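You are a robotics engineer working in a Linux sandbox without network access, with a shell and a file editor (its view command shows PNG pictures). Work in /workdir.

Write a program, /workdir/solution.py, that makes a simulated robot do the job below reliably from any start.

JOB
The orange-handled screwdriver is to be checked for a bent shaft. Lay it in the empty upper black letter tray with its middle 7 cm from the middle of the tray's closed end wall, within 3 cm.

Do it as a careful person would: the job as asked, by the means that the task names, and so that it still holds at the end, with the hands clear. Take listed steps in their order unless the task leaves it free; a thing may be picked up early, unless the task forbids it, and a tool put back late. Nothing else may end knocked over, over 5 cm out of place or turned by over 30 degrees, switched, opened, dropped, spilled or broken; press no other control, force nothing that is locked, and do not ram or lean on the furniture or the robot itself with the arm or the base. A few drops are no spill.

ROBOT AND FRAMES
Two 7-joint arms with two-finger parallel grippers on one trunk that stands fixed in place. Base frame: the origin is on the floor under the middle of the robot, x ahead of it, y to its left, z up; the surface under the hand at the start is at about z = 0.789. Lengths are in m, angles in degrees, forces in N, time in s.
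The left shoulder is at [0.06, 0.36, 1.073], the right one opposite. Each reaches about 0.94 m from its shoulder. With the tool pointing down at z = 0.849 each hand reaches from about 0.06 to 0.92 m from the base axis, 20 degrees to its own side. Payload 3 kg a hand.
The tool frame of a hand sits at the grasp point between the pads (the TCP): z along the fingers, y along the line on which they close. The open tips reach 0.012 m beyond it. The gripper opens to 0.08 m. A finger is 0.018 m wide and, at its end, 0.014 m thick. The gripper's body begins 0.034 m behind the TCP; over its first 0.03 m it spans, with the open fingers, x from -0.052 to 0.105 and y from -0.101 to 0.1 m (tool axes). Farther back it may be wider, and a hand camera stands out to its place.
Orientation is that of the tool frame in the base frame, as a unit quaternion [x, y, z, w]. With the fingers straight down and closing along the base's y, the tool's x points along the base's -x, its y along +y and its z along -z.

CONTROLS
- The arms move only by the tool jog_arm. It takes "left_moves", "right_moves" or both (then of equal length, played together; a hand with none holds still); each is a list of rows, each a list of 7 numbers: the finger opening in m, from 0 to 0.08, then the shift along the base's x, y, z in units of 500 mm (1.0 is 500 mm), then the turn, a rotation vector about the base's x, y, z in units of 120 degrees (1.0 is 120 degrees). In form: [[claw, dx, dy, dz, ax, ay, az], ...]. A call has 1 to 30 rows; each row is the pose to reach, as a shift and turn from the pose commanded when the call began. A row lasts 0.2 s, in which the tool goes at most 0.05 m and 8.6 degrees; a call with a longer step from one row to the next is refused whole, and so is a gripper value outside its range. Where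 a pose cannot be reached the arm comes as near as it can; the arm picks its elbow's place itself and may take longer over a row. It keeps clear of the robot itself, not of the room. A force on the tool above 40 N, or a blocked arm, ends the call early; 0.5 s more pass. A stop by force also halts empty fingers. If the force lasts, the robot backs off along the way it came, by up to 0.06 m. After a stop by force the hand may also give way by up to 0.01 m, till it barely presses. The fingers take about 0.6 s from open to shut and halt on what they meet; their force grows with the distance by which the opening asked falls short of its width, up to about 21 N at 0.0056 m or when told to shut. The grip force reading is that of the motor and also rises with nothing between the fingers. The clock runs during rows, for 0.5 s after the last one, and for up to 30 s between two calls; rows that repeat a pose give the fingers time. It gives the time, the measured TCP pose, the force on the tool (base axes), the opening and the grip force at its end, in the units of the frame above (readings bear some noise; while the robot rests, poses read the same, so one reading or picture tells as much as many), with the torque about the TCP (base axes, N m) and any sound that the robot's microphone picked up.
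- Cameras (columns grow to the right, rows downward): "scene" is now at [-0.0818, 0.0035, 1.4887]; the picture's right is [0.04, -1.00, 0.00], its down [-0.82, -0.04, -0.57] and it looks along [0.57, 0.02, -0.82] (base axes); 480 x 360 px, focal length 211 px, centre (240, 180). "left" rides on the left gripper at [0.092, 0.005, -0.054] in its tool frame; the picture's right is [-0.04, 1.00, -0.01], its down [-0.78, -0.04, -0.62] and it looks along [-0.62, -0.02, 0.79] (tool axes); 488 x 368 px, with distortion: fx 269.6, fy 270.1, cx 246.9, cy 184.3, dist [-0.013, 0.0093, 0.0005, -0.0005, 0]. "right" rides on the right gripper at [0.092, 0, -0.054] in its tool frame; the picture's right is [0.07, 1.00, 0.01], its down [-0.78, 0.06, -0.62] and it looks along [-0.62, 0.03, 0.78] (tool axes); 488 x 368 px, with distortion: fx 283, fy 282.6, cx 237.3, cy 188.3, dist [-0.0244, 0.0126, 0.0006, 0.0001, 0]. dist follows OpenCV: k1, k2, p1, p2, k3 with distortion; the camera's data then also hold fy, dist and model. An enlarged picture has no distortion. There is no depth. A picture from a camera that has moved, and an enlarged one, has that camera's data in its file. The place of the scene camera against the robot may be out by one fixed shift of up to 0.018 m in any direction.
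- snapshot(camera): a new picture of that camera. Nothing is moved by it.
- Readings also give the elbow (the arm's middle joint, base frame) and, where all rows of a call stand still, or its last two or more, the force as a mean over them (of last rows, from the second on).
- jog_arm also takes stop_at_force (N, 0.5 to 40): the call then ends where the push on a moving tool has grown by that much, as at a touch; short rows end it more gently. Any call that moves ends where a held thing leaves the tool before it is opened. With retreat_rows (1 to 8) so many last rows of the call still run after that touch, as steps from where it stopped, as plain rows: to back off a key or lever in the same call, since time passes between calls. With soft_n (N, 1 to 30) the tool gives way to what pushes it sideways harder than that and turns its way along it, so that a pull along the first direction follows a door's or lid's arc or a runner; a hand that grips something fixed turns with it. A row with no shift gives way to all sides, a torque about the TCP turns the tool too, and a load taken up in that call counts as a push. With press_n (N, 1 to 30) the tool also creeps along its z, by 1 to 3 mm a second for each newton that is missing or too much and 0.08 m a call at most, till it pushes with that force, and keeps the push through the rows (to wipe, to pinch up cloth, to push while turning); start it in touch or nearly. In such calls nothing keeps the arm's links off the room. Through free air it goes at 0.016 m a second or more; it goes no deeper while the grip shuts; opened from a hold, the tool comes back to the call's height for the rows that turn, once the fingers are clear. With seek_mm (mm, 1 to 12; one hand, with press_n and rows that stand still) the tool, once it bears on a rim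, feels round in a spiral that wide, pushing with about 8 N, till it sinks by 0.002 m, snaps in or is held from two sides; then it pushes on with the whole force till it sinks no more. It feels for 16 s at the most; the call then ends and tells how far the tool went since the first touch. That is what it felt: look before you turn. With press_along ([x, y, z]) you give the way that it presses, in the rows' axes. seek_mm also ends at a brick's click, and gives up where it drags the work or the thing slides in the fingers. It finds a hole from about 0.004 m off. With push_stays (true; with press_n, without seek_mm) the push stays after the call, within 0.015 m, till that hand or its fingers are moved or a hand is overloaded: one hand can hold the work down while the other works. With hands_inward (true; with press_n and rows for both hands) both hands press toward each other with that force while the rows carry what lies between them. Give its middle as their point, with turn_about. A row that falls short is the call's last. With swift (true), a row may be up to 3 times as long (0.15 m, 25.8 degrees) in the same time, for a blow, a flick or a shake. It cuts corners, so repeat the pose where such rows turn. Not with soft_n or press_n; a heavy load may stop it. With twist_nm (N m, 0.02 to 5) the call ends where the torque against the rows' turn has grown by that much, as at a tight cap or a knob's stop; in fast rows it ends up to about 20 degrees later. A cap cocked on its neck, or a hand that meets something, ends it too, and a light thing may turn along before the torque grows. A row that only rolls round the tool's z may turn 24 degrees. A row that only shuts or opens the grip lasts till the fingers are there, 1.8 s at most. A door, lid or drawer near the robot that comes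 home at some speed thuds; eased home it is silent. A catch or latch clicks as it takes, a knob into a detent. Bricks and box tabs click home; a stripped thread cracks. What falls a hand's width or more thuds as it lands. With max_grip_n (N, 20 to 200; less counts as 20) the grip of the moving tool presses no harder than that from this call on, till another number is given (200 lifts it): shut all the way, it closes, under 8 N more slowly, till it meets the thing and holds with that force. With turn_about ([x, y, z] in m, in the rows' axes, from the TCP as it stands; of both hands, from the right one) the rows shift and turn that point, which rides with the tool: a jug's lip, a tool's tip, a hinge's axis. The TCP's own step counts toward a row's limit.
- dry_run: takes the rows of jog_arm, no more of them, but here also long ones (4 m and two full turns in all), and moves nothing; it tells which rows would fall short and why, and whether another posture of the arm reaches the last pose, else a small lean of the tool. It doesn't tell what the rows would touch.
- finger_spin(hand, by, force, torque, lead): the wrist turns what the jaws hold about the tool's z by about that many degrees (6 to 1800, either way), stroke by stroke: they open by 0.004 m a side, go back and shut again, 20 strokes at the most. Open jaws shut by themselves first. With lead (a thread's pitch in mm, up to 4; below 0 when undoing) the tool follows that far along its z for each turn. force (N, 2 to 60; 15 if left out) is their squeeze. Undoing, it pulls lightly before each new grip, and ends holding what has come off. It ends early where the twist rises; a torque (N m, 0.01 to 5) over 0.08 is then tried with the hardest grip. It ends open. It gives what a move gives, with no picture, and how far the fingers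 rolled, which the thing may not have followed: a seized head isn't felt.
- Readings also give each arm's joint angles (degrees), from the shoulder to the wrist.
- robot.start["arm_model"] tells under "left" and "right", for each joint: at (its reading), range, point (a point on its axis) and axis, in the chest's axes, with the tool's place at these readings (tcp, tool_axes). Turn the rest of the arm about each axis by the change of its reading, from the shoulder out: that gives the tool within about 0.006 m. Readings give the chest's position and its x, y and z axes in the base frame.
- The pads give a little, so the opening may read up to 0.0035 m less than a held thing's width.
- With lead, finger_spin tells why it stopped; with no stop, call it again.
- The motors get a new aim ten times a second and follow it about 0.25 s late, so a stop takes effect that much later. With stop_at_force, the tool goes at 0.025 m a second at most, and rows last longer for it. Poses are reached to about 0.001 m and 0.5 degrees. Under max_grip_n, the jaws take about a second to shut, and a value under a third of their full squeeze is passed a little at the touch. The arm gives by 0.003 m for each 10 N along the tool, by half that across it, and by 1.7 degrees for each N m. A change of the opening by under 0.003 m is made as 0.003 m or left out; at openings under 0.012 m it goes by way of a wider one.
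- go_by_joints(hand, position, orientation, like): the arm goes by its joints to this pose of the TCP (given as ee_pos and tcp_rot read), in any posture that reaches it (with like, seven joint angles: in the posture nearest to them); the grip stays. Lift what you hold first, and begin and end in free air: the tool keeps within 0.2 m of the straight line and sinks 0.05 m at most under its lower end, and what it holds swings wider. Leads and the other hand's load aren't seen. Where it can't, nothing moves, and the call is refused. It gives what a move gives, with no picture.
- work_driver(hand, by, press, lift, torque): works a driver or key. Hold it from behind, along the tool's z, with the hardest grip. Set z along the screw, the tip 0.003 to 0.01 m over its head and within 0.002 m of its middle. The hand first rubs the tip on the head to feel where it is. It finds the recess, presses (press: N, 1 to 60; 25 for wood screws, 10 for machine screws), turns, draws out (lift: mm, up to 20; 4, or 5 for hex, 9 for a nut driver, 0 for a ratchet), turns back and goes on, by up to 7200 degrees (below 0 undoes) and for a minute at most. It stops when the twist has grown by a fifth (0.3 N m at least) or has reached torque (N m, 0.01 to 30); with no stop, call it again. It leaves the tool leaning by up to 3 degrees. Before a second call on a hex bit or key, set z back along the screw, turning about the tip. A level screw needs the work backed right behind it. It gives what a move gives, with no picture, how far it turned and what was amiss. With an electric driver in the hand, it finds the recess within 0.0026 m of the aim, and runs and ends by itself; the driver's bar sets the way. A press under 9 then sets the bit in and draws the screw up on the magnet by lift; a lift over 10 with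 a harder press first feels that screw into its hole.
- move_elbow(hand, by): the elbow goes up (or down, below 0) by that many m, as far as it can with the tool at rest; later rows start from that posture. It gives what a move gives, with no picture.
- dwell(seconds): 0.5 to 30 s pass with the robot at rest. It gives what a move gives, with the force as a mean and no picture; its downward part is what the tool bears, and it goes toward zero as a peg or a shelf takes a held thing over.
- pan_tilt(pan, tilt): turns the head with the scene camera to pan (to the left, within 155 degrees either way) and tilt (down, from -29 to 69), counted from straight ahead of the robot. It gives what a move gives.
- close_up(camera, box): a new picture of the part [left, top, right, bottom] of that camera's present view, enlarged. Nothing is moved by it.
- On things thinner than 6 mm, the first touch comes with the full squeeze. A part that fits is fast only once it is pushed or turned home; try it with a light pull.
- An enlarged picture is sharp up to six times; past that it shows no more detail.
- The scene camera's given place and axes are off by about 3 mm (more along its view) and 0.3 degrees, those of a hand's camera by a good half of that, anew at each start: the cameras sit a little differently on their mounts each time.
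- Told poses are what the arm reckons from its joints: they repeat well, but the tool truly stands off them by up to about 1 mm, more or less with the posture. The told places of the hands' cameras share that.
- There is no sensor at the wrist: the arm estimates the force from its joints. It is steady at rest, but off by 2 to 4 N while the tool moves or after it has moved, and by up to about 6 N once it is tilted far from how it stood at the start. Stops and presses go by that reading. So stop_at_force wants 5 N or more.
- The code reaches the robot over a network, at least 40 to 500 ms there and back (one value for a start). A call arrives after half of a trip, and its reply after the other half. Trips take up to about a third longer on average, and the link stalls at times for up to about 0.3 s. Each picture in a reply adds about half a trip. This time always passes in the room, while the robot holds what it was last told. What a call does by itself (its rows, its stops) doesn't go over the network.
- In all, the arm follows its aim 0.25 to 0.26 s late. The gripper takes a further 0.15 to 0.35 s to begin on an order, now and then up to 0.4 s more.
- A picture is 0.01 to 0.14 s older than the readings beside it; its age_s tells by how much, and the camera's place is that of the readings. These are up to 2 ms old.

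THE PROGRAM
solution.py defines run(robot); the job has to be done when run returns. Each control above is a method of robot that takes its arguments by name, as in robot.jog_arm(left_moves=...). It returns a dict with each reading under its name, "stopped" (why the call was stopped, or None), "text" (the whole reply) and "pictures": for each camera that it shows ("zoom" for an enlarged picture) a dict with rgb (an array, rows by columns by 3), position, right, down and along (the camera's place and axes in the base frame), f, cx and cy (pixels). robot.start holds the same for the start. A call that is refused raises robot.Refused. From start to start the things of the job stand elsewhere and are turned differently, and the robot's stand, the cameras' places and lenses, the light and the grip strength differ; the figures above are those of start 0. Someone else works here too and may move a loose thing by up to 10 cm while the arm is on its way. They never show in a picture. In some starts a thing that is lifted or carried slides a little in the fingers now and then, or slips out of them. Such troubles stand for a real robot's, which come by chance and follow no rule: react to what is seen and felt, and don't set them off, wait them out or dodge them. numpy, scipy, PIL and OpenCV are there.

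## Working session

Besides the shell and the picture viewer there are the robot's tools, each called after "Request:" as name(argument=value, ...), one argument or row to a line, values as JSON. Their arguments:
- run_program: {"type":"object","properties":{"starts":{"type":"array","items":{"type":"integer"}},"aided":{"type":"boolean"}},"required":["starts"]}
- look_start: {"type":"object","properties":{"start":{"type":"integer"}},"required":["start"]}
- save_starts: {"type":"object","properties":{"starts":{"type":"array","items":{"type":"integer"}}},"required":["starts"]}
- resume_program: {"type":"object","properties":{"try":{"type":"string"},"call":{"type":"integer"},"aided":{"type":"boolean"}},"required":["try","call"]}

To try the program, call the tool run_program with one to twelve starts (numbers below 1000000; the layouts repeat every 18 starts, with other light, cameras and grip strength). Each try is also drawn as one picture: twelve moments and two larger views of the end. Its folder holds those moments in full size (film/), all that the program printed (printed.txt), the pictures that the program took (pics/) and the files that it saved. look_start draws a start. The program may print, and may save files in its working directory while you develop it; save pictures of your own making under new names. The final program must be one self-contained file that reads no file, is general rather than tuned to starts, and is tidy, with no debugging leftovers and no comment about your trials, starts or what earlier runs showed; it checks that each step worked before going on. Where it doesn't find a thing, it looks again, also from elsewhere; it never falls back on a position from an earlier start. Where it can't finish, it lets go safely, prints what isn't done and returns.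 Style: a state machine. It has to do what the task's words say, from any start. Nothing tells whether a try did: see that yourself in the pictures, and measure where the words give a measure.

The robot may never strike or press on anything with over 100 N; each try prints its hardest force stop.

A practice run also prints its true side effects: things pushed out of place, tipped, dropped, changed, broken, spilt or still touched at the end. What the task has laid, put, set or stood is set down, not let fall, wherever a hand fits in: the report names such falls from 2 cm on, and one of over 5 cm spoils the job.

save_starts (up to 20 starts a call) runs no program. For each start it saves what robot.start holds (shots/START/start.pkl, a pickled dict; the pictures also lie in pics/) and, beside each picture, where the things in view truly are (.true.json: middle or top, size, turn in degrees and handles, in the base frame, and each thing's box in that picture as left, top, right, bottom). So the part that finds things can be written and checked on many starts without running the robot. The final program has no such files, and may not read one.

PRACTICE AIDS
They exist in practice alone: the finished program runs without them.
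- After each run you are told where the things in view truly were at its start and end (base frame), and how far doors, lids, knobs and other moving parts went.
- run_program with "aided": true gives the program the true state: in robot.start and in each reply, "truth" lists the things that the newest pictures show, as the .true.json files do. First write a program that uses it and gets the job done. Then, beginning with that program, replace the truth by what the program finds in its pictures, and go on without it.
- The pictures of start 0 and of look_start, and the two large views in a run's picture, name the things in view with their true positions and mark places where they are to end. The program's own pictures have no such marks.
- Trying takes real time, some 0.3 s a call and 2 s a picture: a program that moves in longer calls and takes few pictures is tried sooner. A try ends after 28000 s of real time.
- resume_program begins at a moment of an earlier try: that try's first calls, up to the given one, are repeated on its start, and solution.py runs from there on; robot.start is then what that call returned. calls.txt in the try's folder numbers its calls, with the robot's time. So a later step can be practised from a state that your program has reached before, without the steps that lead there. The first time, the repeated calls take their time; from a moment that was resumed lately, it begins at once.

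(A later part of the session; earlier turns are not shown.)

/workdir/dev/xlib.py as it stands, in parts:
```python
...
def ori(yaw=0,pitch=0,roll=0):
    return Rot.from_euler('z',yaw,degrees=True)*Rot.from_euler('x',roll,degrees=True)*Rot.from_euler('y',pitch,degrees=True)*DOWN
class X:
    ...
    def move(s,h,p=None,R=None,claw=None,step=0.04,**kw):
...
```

View /workdir/dev/a.png

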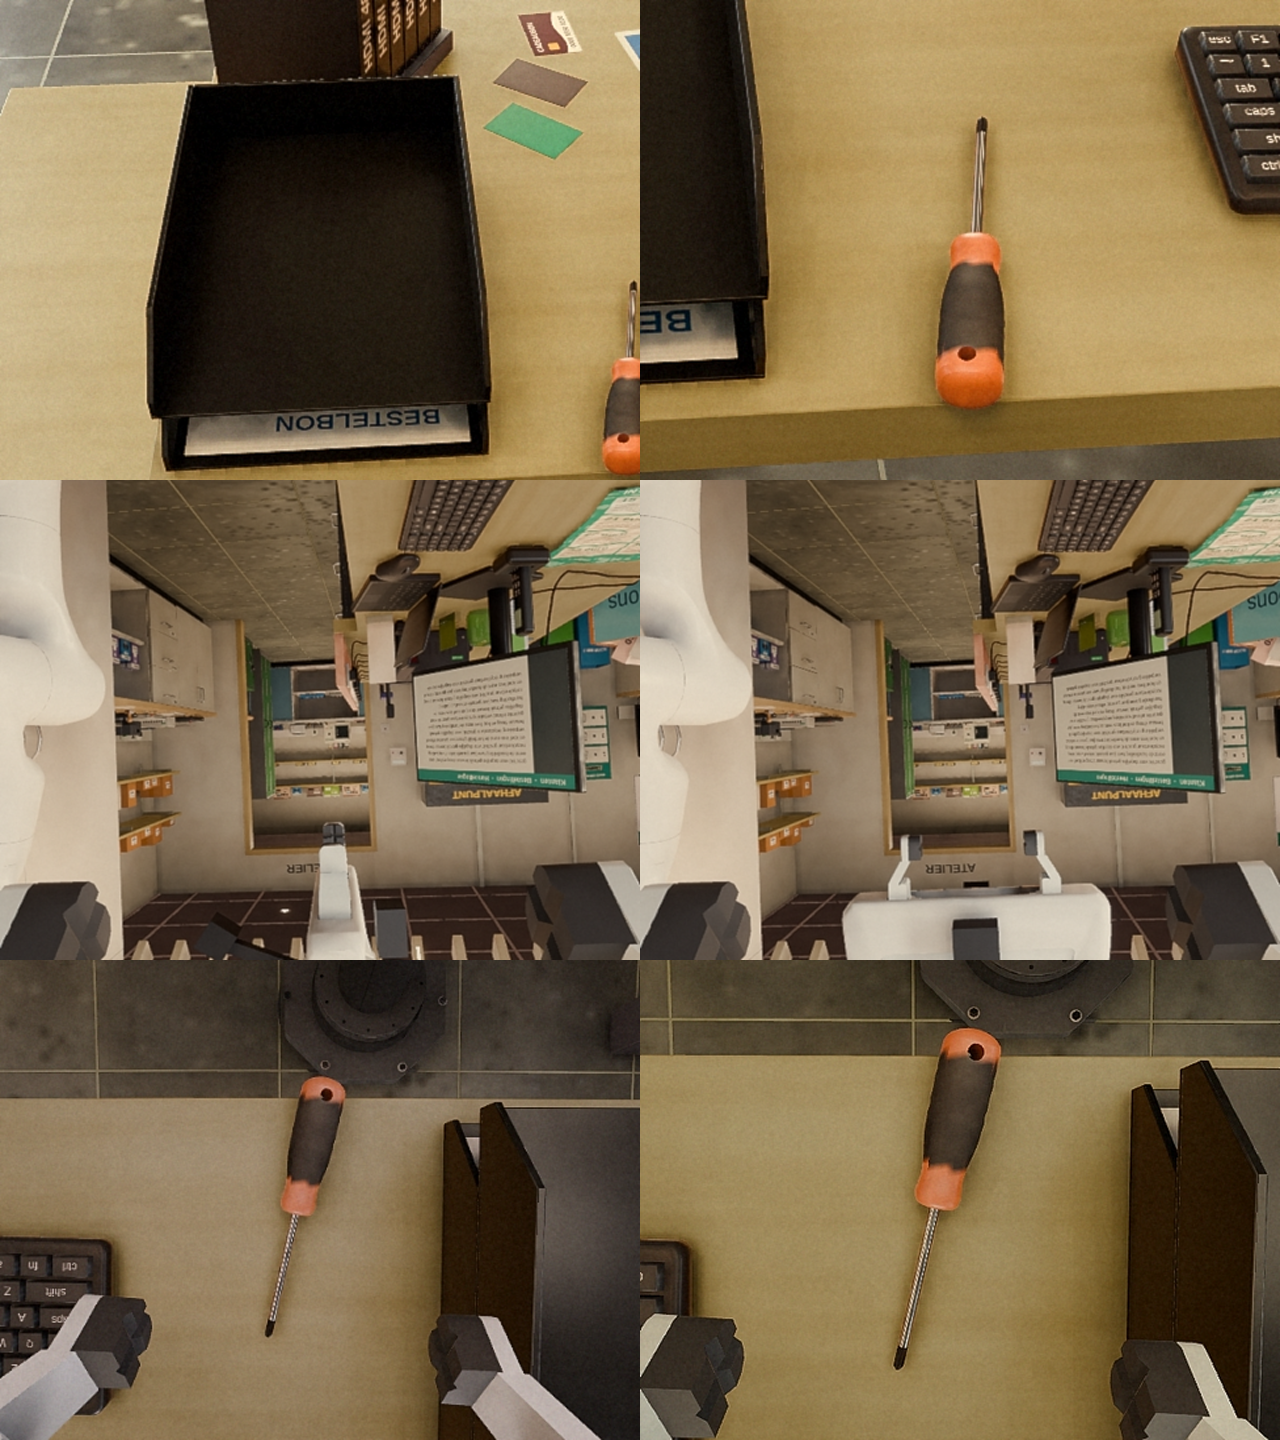

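```bash
cd /workdir && cat dev/xlib.py > solution.py; cat >> solution.py <<'E'
def run(robot):
    x=X(robot); out={}
    x.move('left',[0.45,0.30,1.2],ori(-90,-52))
    for yaw in (0,90):
        x.move('right',[0.45,-0.1,1.12],ori(yaw))
        print(x.last['right_joint angles'],x.last["right joints allow a turn about the tool's z of"])
        out[f'h{yaw}']=robot.close_up(camera='left',box=[147,120,347,270])['pictures']['zoom']; out[f'h{yaw}']['pose']=x.cmd['right']
        out[f'w{yaw}']=robot.close_up(camera='left',box=[0,0,488,368])['pictures']['zoom']; out[f'w{yaw}']['pose']=x.cmd['right']
    x.move('right',[0.45,-0.1,1.0],ori(0))
    out['w0']=robot.close_up(camera='left',box=[0,0,488,368])['pictures']['zoom']; out['w0']['pose']=x.cmd['right']
    print(robot.dry_run(right_moves=[[0.08,0.5,0.5,-0.26,0,0,0],[0.08,0.6,0.6,-0.26,0,0,0.5],[0.08,0.8,0.8,-0.26,0,0,0.5]]))
    print(robot.dry_run(right_moves=[[0.08,0.1,0.1,0,0,0,0]]))
    print(robot.dry_run(right_moves=[[0.08,0,0,0,0,0,i*0.25] for i in range(1,12)]))
    pickle.dump(out,open('x1.pkl','wb'))
E
```

```text
(no output)
```

Request:
run_program(
  starts=[0],
  aided=true,
)

```text
start 0: the program ran to its end; ended at 12 s after 12 calls; force stops 0; side effects: none; picture: runs/004_start0/film.png
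truly, at the start (base frame, m): cross screwdriver middle [0.549, -0.144, 0.805], turned -9.0 degrees; upper letter tray inside top [0.626, 0.104, 0.854], turned 4.0 degrees; upper letter tray middle [0.626, 0.104, 0.882], turned 4.0 degrees; lower letter tray middle [0.626, 0.104, 0.82], turned 4.0 degrees; order form middle [0.626, 0.104, 0.792], its own corners [[0.787, 0.005, 0.792], [0.773, 0.222, 0.793], [0.466, 0.203, 0.793], [0.479, -0.014, 0.792]], 100% lying open; keyboard middle [0.655, -0.518, 0.802], turned -88.0 degrees; HDMI cable box middle [0.917, 0.15, 0.924], turned 64.0 degrees; prepaid card middle [0.881, -0.086, 0.789], turned -127.0 degrees; HDMI cable box middle [0.944, 0.137, 0.924], turned 64.0 degrees
truly, at the end (base frame, m): cross screwdriver middle [0.549, -0.144, 0.805], turned -9.0 degrees; upper letter tray inside top [0.626, 0.104, 0.854], turned 4.0 degrees; upper letter tray middle [0.626, 0.104, 0.882], turned 4.0 degrees; order form middle [0.626, 0.104, 0.792], its own corners [[0.787, 0.005, 0.792], [0.773, 0.222, 0.793], [0.466, 0.203, 0.793], [0.479, -0.014, 0.792]], 100% lying open; lower letter tray middle [0.626, 0.104, 0.82], turned 4.0 degrees
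2]], 'lies_open': 1.0}, {'name': 'lower letter tray', 'centre': [0.626, 0.104, 0.82], 'size': [0.332, 0.245, 0.062], 'yaw': 4.0, 'tilt': 0, 'foot_top_z': [0.789, 0.851]}], 'pictures': {}}
{'stopped': None, 'text': 'every row is in reach', 'every row is in reach': '', 'truth': [{'name': 'cross screwdriver', 'centre': [0.549, -0.144, 0.805], 'size': [0.211, 0.035, 0.032], 'yaw': -9.0, 'tilt': 0, 'foot_top_z': [0.789, 0.821], 'handles': [[0.491, -0.135, 0.804]]}, {'name': 'upper letter tray inside', 'top': [0.626, 0.104, 0.854], 'size': [0.322, 0.232], 'yaw': 4.0}, {'name': 'upper letter tray', 'centre': [0.626, 0.104, 0.882], 'size': [0.332, 0.245, 0.062], 'yaw': 4.0, 'tilt': 0, 'foot_top_z': [0.851, 0.913]}, {'name': 'order form', 'centre': [0.626, 0.104, 0.792], 'corners': [[0.773, 0.222, 0.793], [0.466, 0.203, 0.793], [0.479, -0.014, 0.792], [0.787, 0.005, 0.792]], 'top_z': 0.793, 'own_corners': [[0.787, 0.005, 0.792], [0.773, 0.222, 0.793], [0.466, 0.203, 0.793], [0.479, -0.014, 0.792]], 'lies_open': 1.0}, {'name': 'lower letter tray', 'centre': [0.626, 0.104, 0.82], 'size': [0.332, 0.245, 0.062], 'yaw': 4.0, 'tilt': 0, 'foot_top_z': [0.789, 0.851]}], 'pictures': {}}
{'stopped': None, 'text': 'right hand would fall short: row 10, 11 (row 10: joint 2, 7 at its end (1 is at the shoulder); short by 0.001 m and 5.0 degrees; another posture of the arm reaches the last pose)', 'right hand would fall short': 'row 10, 11 (row 10: joint 2, 7 at its end (1 is at the shoulder); short by 0.001 m and 5.0 degrees; another posture of the arm reaches the last pose)', 'truth': [{'name': 'cross screwdriver', 'centre': [0.549, -0.144, 0.805], 'size': [0.211, 0.035, 0.032], 'yaw': -9.0, 'tilt': 0, 'foot_top_z': [0.789, 0.821], 'handles': [[0.491, -0.135, 0.804]]}, {'name': 'upper letter tray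 inside', 'top': [0.626, 0.104, 0.854], 'size': [0.322, 0.232], 'yaw': 4.0}, {'name': 'upper letter tray', 'centre': [0.626, 0.104, 0.882], 'size': [0.332, 0.245, 0.062], 'yaw': 4.0, 'tilt': 0, 'foot_top_z': [0.851, 0.913]}, {'name': 'order form', 'centre': [0.626, 0.104, 0.792], 'corners': [[0.773, 0.222, 0.793], [0.466, 0.203, 0.793], [0.479, -0.014, 0.792], [0.787, 0.005, 0.792]], 'top_z': 0.793, 'own_corners': [[0.787, 0.005, 0.792], [0.773, 0.222, 0.793], [0.466, 0.203, 0.793], [0.479, -0.014, 0.792]], 'lies_open': 1.0}, {'name': 'lower letter tray', 'centre': [0.626, 0.104, 0.82], 'size': [0.332, 0.245, 0.062], 'yaw': 4.0, 'tilt': 0, 'foot_top_z': [0.789, 0.851]}], 'pictures': {}}
```

```bash
cd /workdir && cut -c1-400 runs/004_start0/printed.txt | head -3; python3 -c "
import pickle,cv2,numpy as np
o=pickle.load(open('runs/004_start0/x1.pkl','rb'))
ims=[]
for k,ax,ext in (('h0',0,0.13),('h90',1,0.13),('w0',0,0.26),('w90',1,0.26)):
    c=o[k];p,R=c['pose'];M=R.as_matrix()
    N=780;Hh=560;s=2*ext/N
    a,b=np.meshgrid((np.arange(N)-N/2)*s,(np.arange(Hh)-Hh+60)*s)
    P=p+a[...,None]*M[:,ax]+b[...,None]*M[:,2]
    d=P-c['position'];z=d@c['along']
    im=cv2.remap(c['rgb'][:,:,::-1],(c['cx']-.5+c['f']*(d@c['right'])/z).astype('f4'),(c['cy']-.5+c['f']*(d@c['down'])/z).astype('f4'),cv2.INTER_CUBIC)
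    st=0.02 if ext<0.2 else 0.04
    for v in np.arange(-0.4,0.4,st):
        X=int(N/2+v/s);Y=int(Hh-60+v/s)
        cv2.line(im,(X,0),(X,Hh),(0,255,0),1);cv2.line(im,(0,Y),(N,Y),(0,255,0),1)
        cv2.putText(im,'%d'%round(v*1000),(X+1,Hh-5),0,0.4,(0,0,255));cv2.putText(im,'%d'%round(v*1000),(1,Y-2),0,0.4,(0,0,255))
    ims.append(im)
cv2.imwrite('dev/a.png',np.vstack([np.hstack(ims[i:i+2]) for i in (0,2)]))
"
```

```text
[17.9, -16.1, 14.6, 128.3, 4.2, 67.3, 30.3] [90.0, -250.0]
[27.8, -15.6, 5.4, 128.2, 1.5, 67.4, -57.7] [180.0, -160.0]
{'stopped': None, 'text': 'right hand would fall short: row 1, 2, 3 (row 1: the arm is stretched; short by 0.012 m and 0.0 degrees; no clear posture reaches the last pose from here)', 'right hand would fall short': 'row 1, 2, 3 (row 1: the arm is stretched; short by 0.012 m and 0.0 degrees; no clear posture reaches the last pose from here)', 'truth': [{'name': 'cross screwdriver', 'centre': [0.549
```

View /workdir/dev/a.png

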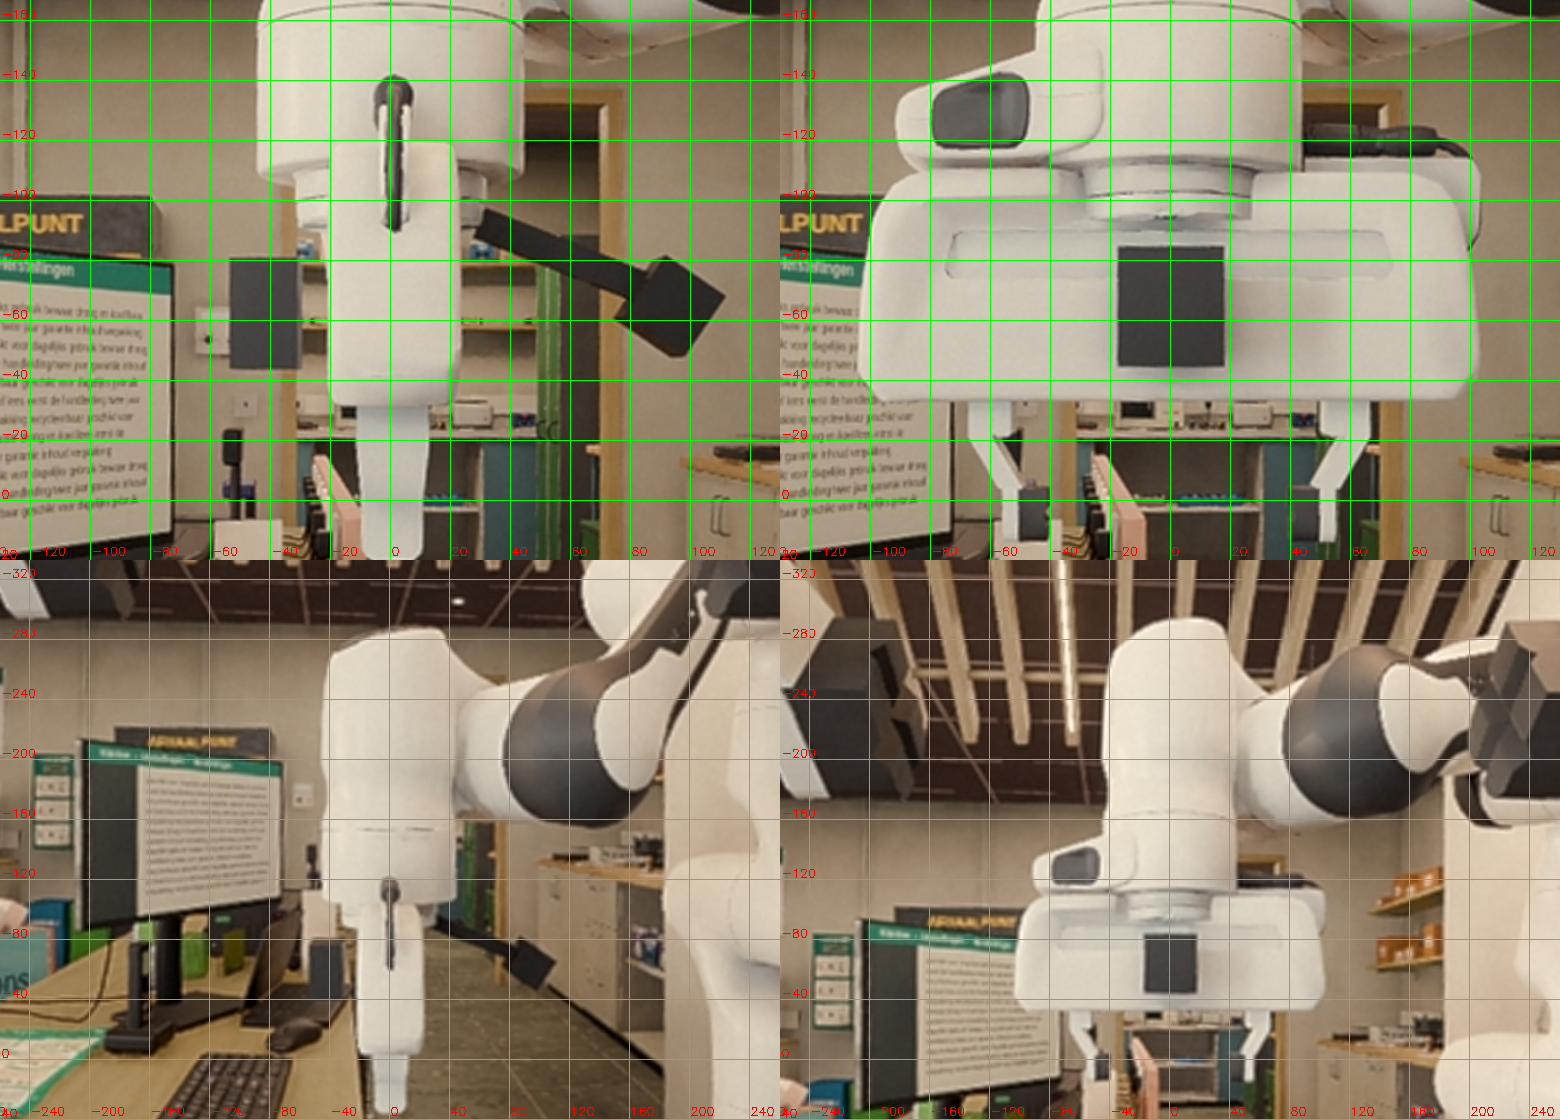

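```bash
cd /workdir && cat > dev/meas.py <<'E'
import pickle,cv2,numpy as np
o=pickle.load(open('runs/003_start0/x1.pkl','rb'))
def rect(c,p,e1,e2,ext,N,Hh,st,gam=1):
    s=2*ext/N
    a,b=np.meshgrid((np.arange(N)-N/2)*s,(np.arange(Hh)-Hh/2)*s)
    P=np.array(p)+a[...,None]*np.array(e1)+b[...,None]*np.array(e2)
    d=P-c['position'];z=d@c['along']
    im=cv2.remap(c['rgb'][:,:,::-1],(c['cx']-.5+c['f']*(d@c['right'])/z).astype('f4'),(c['cy']-.5+c['f']*(d@c['down'])/z).astype('f4'),cv2.INTER_CUBIC)
    im=(255*(im/255)**gam).astype('u1'); g=im.copy()
    for v in np.arange(-0.4,0.4,st):
        X=int(N/2+v/s);Y=int(Hh/2+v/s)
        cv2.line(g,(X,0),(X,Hh),(0,255,0),1);cv2.line(g,(0,Y),(N,Y),(0,255,0),1)
    im=cv2.addWeighted(im,.65,g,.35,0)
    for v in np.arange(-0.4,0.4,st):
        X=int(N/2+v/s);Y=int(Hh/2+v/s)
        cv2.putText(im,'%d'%round(v*1000),(X+1,Hh-5),0,0.4,(0,0,255));cv2.putText(im,'%d'%round(v*1000),(1,Y-2),0,0.4,(0,0,255))
    return im
y=np.radians(-9)
a=rect(o['topz'],[0.549,-0.144,0.805],[np.cos(y),np.sin(y),0],[np.sin(y),-np.cos(y),0],0.12,1400,300,0.01)
y=np.radians(3.7);e1=np.array([np.cos(y),np.sin(y),0]);e2=np.array([np.sin(y),-np.cos(y),0])
b=rect(o['top'],np.array([0.626,0.104,0.851])+0.1225*e2-0.1*e1,e1,[0,0,-1],0.1,700,520,0.01,.6)
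c=rect(o['tray'],np.array([0.626,0.104,0.851])-0.166*e1,e2,[0,0,-1],0.14,700,520,0.02,.5)
cv2.imwrite('dev/a.png',np.vstack([a,np.hstack([b,c])]))
E
python3 dev/meas.py
```

```text
(no output)
```

View /workdir/dev/a.png

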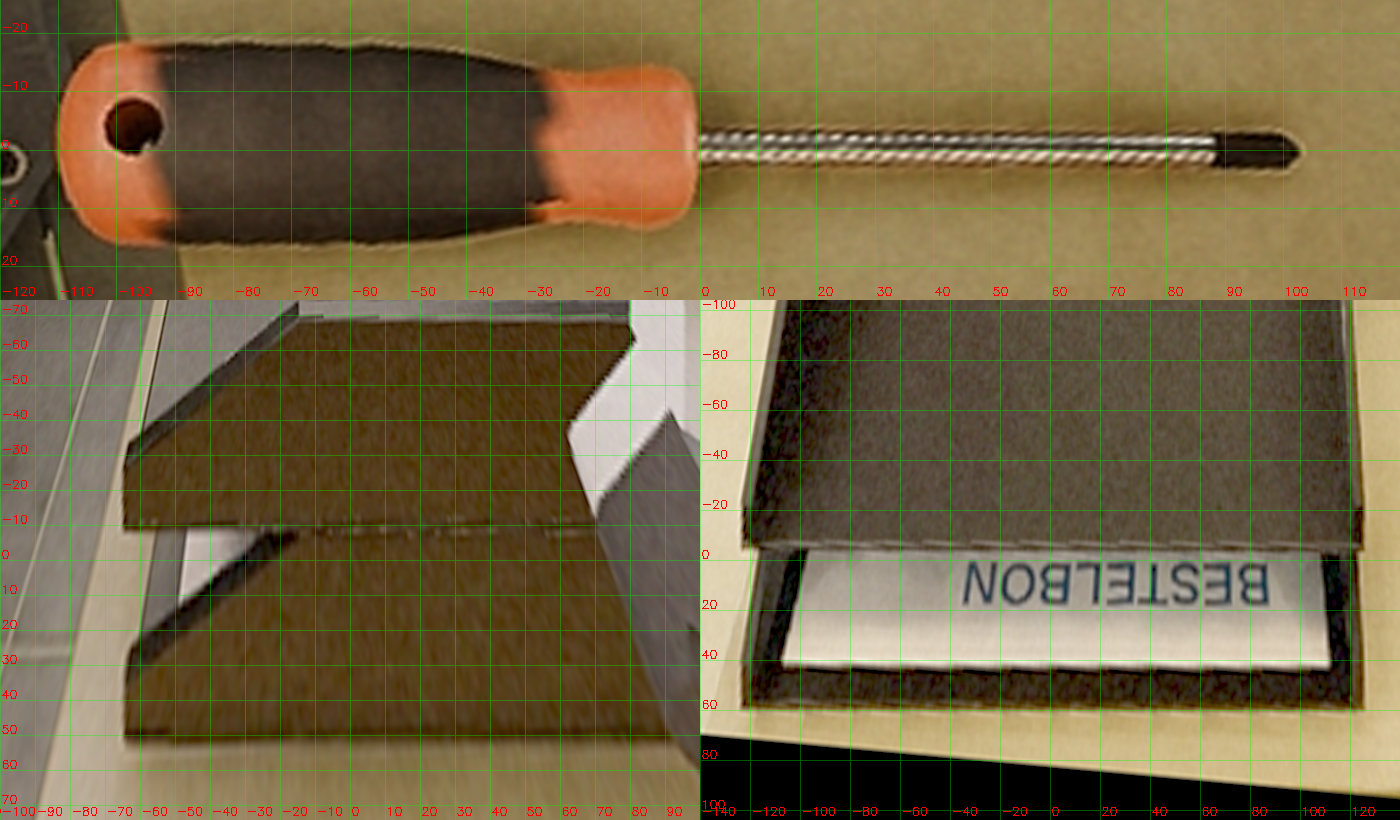

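```bash
cd /workdir && cat > dev/plan0.py <<'E'
import numpy as np, json, itertools, time
from scipy.spatial.transform import Rotation as Rot
def turn(ax,deg): return Rot.from_euler(ax,deg,degrees=True).as_matrix()
DOWN=np.diag([-1.,1,-1])
def skin(lo,hi,step=0.008):
    g=np.stack(np.meshgrid(*[np.linspace(a,b,int(np.ceil((b-a)/step))+1) for a,b in zip(lo,hi)]),-1).reshape(-1,3)
    return g[(np.isclose(g,lo)|np.isclose(g,hi)).any(1)]
BODY=np.vstack([skin((-.02,-.102,-.066),(.02,.102,-.034)),skin((-.031,-.102,-.115),(.031,.102,-.066),.014),skin((-.052,-.017,-.08),(-.03,.017,-.042)),
  skin((-.013,-.015,-.013),(.013,.015,.013))@turn('y',-38).T+[.093,0,-.064],skin((-.045,-.09,-.16),(.045,.045,-.115),.02)])
def hand(op):
    f=np.vstack([skin((-.009,0,-.005),(.009,.014,.012)),skin((-.0105,.012,-.034),(.0105,.026,-.016))])+[0,op/2,0]
    return np.vstack([BODY,f,f*[1,-1,1]])
def sdf(P,lo,hi):
    q=np.maximum(np.array(lo)-P,P-np.array(hi)); return np.linalg.norm(np.maximum(q,0),axis=-1)+np.minimum(q.max(-1),0)
PROF=np.array([[-.5,.02],[-.486,.054],[-.472,.07],[-.453,.08],[-.36,.081],[-.265,.08],[-.17,.072],[-.09,.059],[-.026,.065],[.012,.04],[.016,.014],[.48,.014],[.5,.002]])
def stretch(h,R,p):
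    S=np.array([.06,.36 if h=='left' else -.36,1.073]); z=R[:,2]; w=p-.207*z; d=S-w; d-=z*(d@z); w=w+.088*d/np.linalg.norm(d); return np.linalg.norm(w-S)
print(len(hand(.04)))
for s in range(18):
    t={x['name']:x for x in json.load(open(f'shots/{s}/pics/000_scene.true.json'))['things']}
    a,b=t['cross screwdriver'],t['upper letter tray']
    L,W,H=b['size']; l=a['size'][0]; r=a['size'][2]/2; Rt=turn('z',b['yaw']); o=np.array([*b['centre'][:2],b['foot_top_z'][0]+.003])+Rt[:,0]*(L/2-.005)
    boxes=[((-L,-W/2,-1),(.005,-W/2+.006,H-.003)),((-L,W/2-.006,-1),(.005,W/2,H-.003)),((0,-W/2,-1),(.005,W/2,H-.003)),((.02,-.15,-1),(.2,.15,.3))]
    cl=lambda P:min(sdf(P,*bx).min() for bx in boxes)
    HP=hand(.166*l+.012); SP=np.vstack([np.c_[PROF,0*PROF[:,0]],np.c_[PROF*[1,-1],0*PROF[:,0]]])*l
    Rs0=turn('z',a['yaw']); best={}
    for th,dist in itertools.product((50,55,60,65,-50,-55,-60,-65),(.074,)):
        Rs=turn('z',th); m=np.array([-dist,0,r]); c1=cl(SP@Rs.T+m)
        for fl,p,ro in itertools.product((0,180),(-15,-10,-5,0,5,10),(8,)):
            G=turn('x',-np.sign(th)*ro)@turn('y',p)@turn('z',fl)@DOWN; g=np.array([-.24*l,0,0])-.005*G[:,2]
            R=Rs@G; P=Rs@g+m; c=min(c1,c2:=cl(HP@R.T+P))
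            for h in('left','right'):
                G0=turn('y',p)@turn('z',fl)@DOWN
                st=stretch(h,Rt@R,Rt@P+o); s0=stretch(h,Rs0@G0,Rs0@g+a['centre'])
                if max(st,s0)<.708 and c+.01*c2>best.get((h,fl),(-1,))[0]: best[h,fl]=(c+.01*c2,'%s%-3d sd%3.0f hand%3.0f th%d p%d'%(h[0],fl,c1*1e3,c2*1e3,th,p))
    print(s,' | '.join(best[k][1] for k in sorted(best,reverse=True)))
E
time python3 dev/plan0.py
```

```text
1352
0 r180 sd 13 hand 13 th55 p5 | r0   sd 13 hand 13 th55 p5 | l180 sd 13 hand 13 th55 p5 | l0   sd 13 hand 13 th55 p5
1 r180 sd 12 hand 13 th55 p5 | r0   sd 12 hand 13 th55 p5 | l180 sd 12 hand 13 th55 p5 | l0   sd 12 hand 13 th55 p5
2 r180 sd 18 hand 12 th60 p0 | r0   sd 18 hand 10 th60 p5 | l180 sd 18 hand 12 th-60 p0 | l0   sd 10 hand 12 th55 p5
3 r180 sd 17 hand 11 th55 p5 | r0   sd 17 hand 11 th55 p5 | l180 sd 17 hand 11 th55 p5 | l0   sd 17 hand 11 th55 p5
4 r180 sd 22 hand 13 th60 p0 | r0   sd 11 hand 11 th50 p0 | l180 sd 18 hand 14 th55 p5 | l0   sd 18 hand 14 th55 p5
5 r180 sd 14 hand 14 th50 p10 | r0   sd 14 hand 14 th50 p10 | l180 sd 14 hand 14 th50 p10 | l0   sd 14 hand 14 th50 p10
6 r180 sd 26 hand 10 th65 p-10 | r0   sd 26 hand -0 th65 p-5 | l180 sd 26 hand 10 th-65 p-10 | l0   sd 26 hand -0 th65 p-5
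7 r180 sd 15 hand 16 th55 p5 | r0   sd 15 hand 16 th55 p5 | l180 sd 15 hand  8 th-55 p-10 | l0   sd 10 hand  9 th65 p-10
8 r180 sd 13 hand 12 th-60 p0 | r0   sd 13 hand 12 th60 p5 | l180 sd 13 hand 12 th-60 p0 | l0   sd 13 hand 12 th60 p5
9 r180 sd 17 hand 16 th-55 p5 | r0   sd 17 hand 16 th55 p5 | l180 sd 17 hand 16 th-55 p5 | l0   sd 17 hand 16 th55 p5
10 r180 sd 15 hand 16 th55 p5 | r0   sd 15 hand 16 th55 p5 | l180 sd 15 hand 16 th55 p5 | l0   sd 15 hand 16 th55 p5
11 r180 sd 16 hand 15 th-55 p5 | r0   sd 16 hand 15 th55 p5 | l180 sd 16 hand 15 th55 p5 | l0   sd 16 hand 15 th55 p5
12 r180 sd 17 hand 14 th-50 p5 | r0   sd 17 hand 14 th50 p5 | l180 sd 17 hand 14 th-50 p5 | l0   sd 17 hand 14 th50 p5
13 r180 sd 18 hand 12 th-60 p0 | r0   sd 18 hand 10 th60 p5 | l180 sd 18 hand 12 th-60 p0 | l0   sd 18 hand 10 th60 p5
14 r180 sd 17 hand 12 th-60 p0 | r0   sd 17 hand 11 th60 p5
15 r180 sd 16 hand 14 th-55 p5 | r0   sd 16 hand 14 th55 p5 | l180 sd 16 hand 14 th-55 p5 | l0   sd 16 hand 14 th55 p5
16 r180 sd 20 hand  9 th65 p-10 | r0   sd 20 hand -1 th65 p-10
17 r180 sd 19 hand 11 th65 p-5 | r0   sd 19 hand  5 th65 p-5
real	0m1.669s
user	0m1.841s
sys	0m0.020s
```

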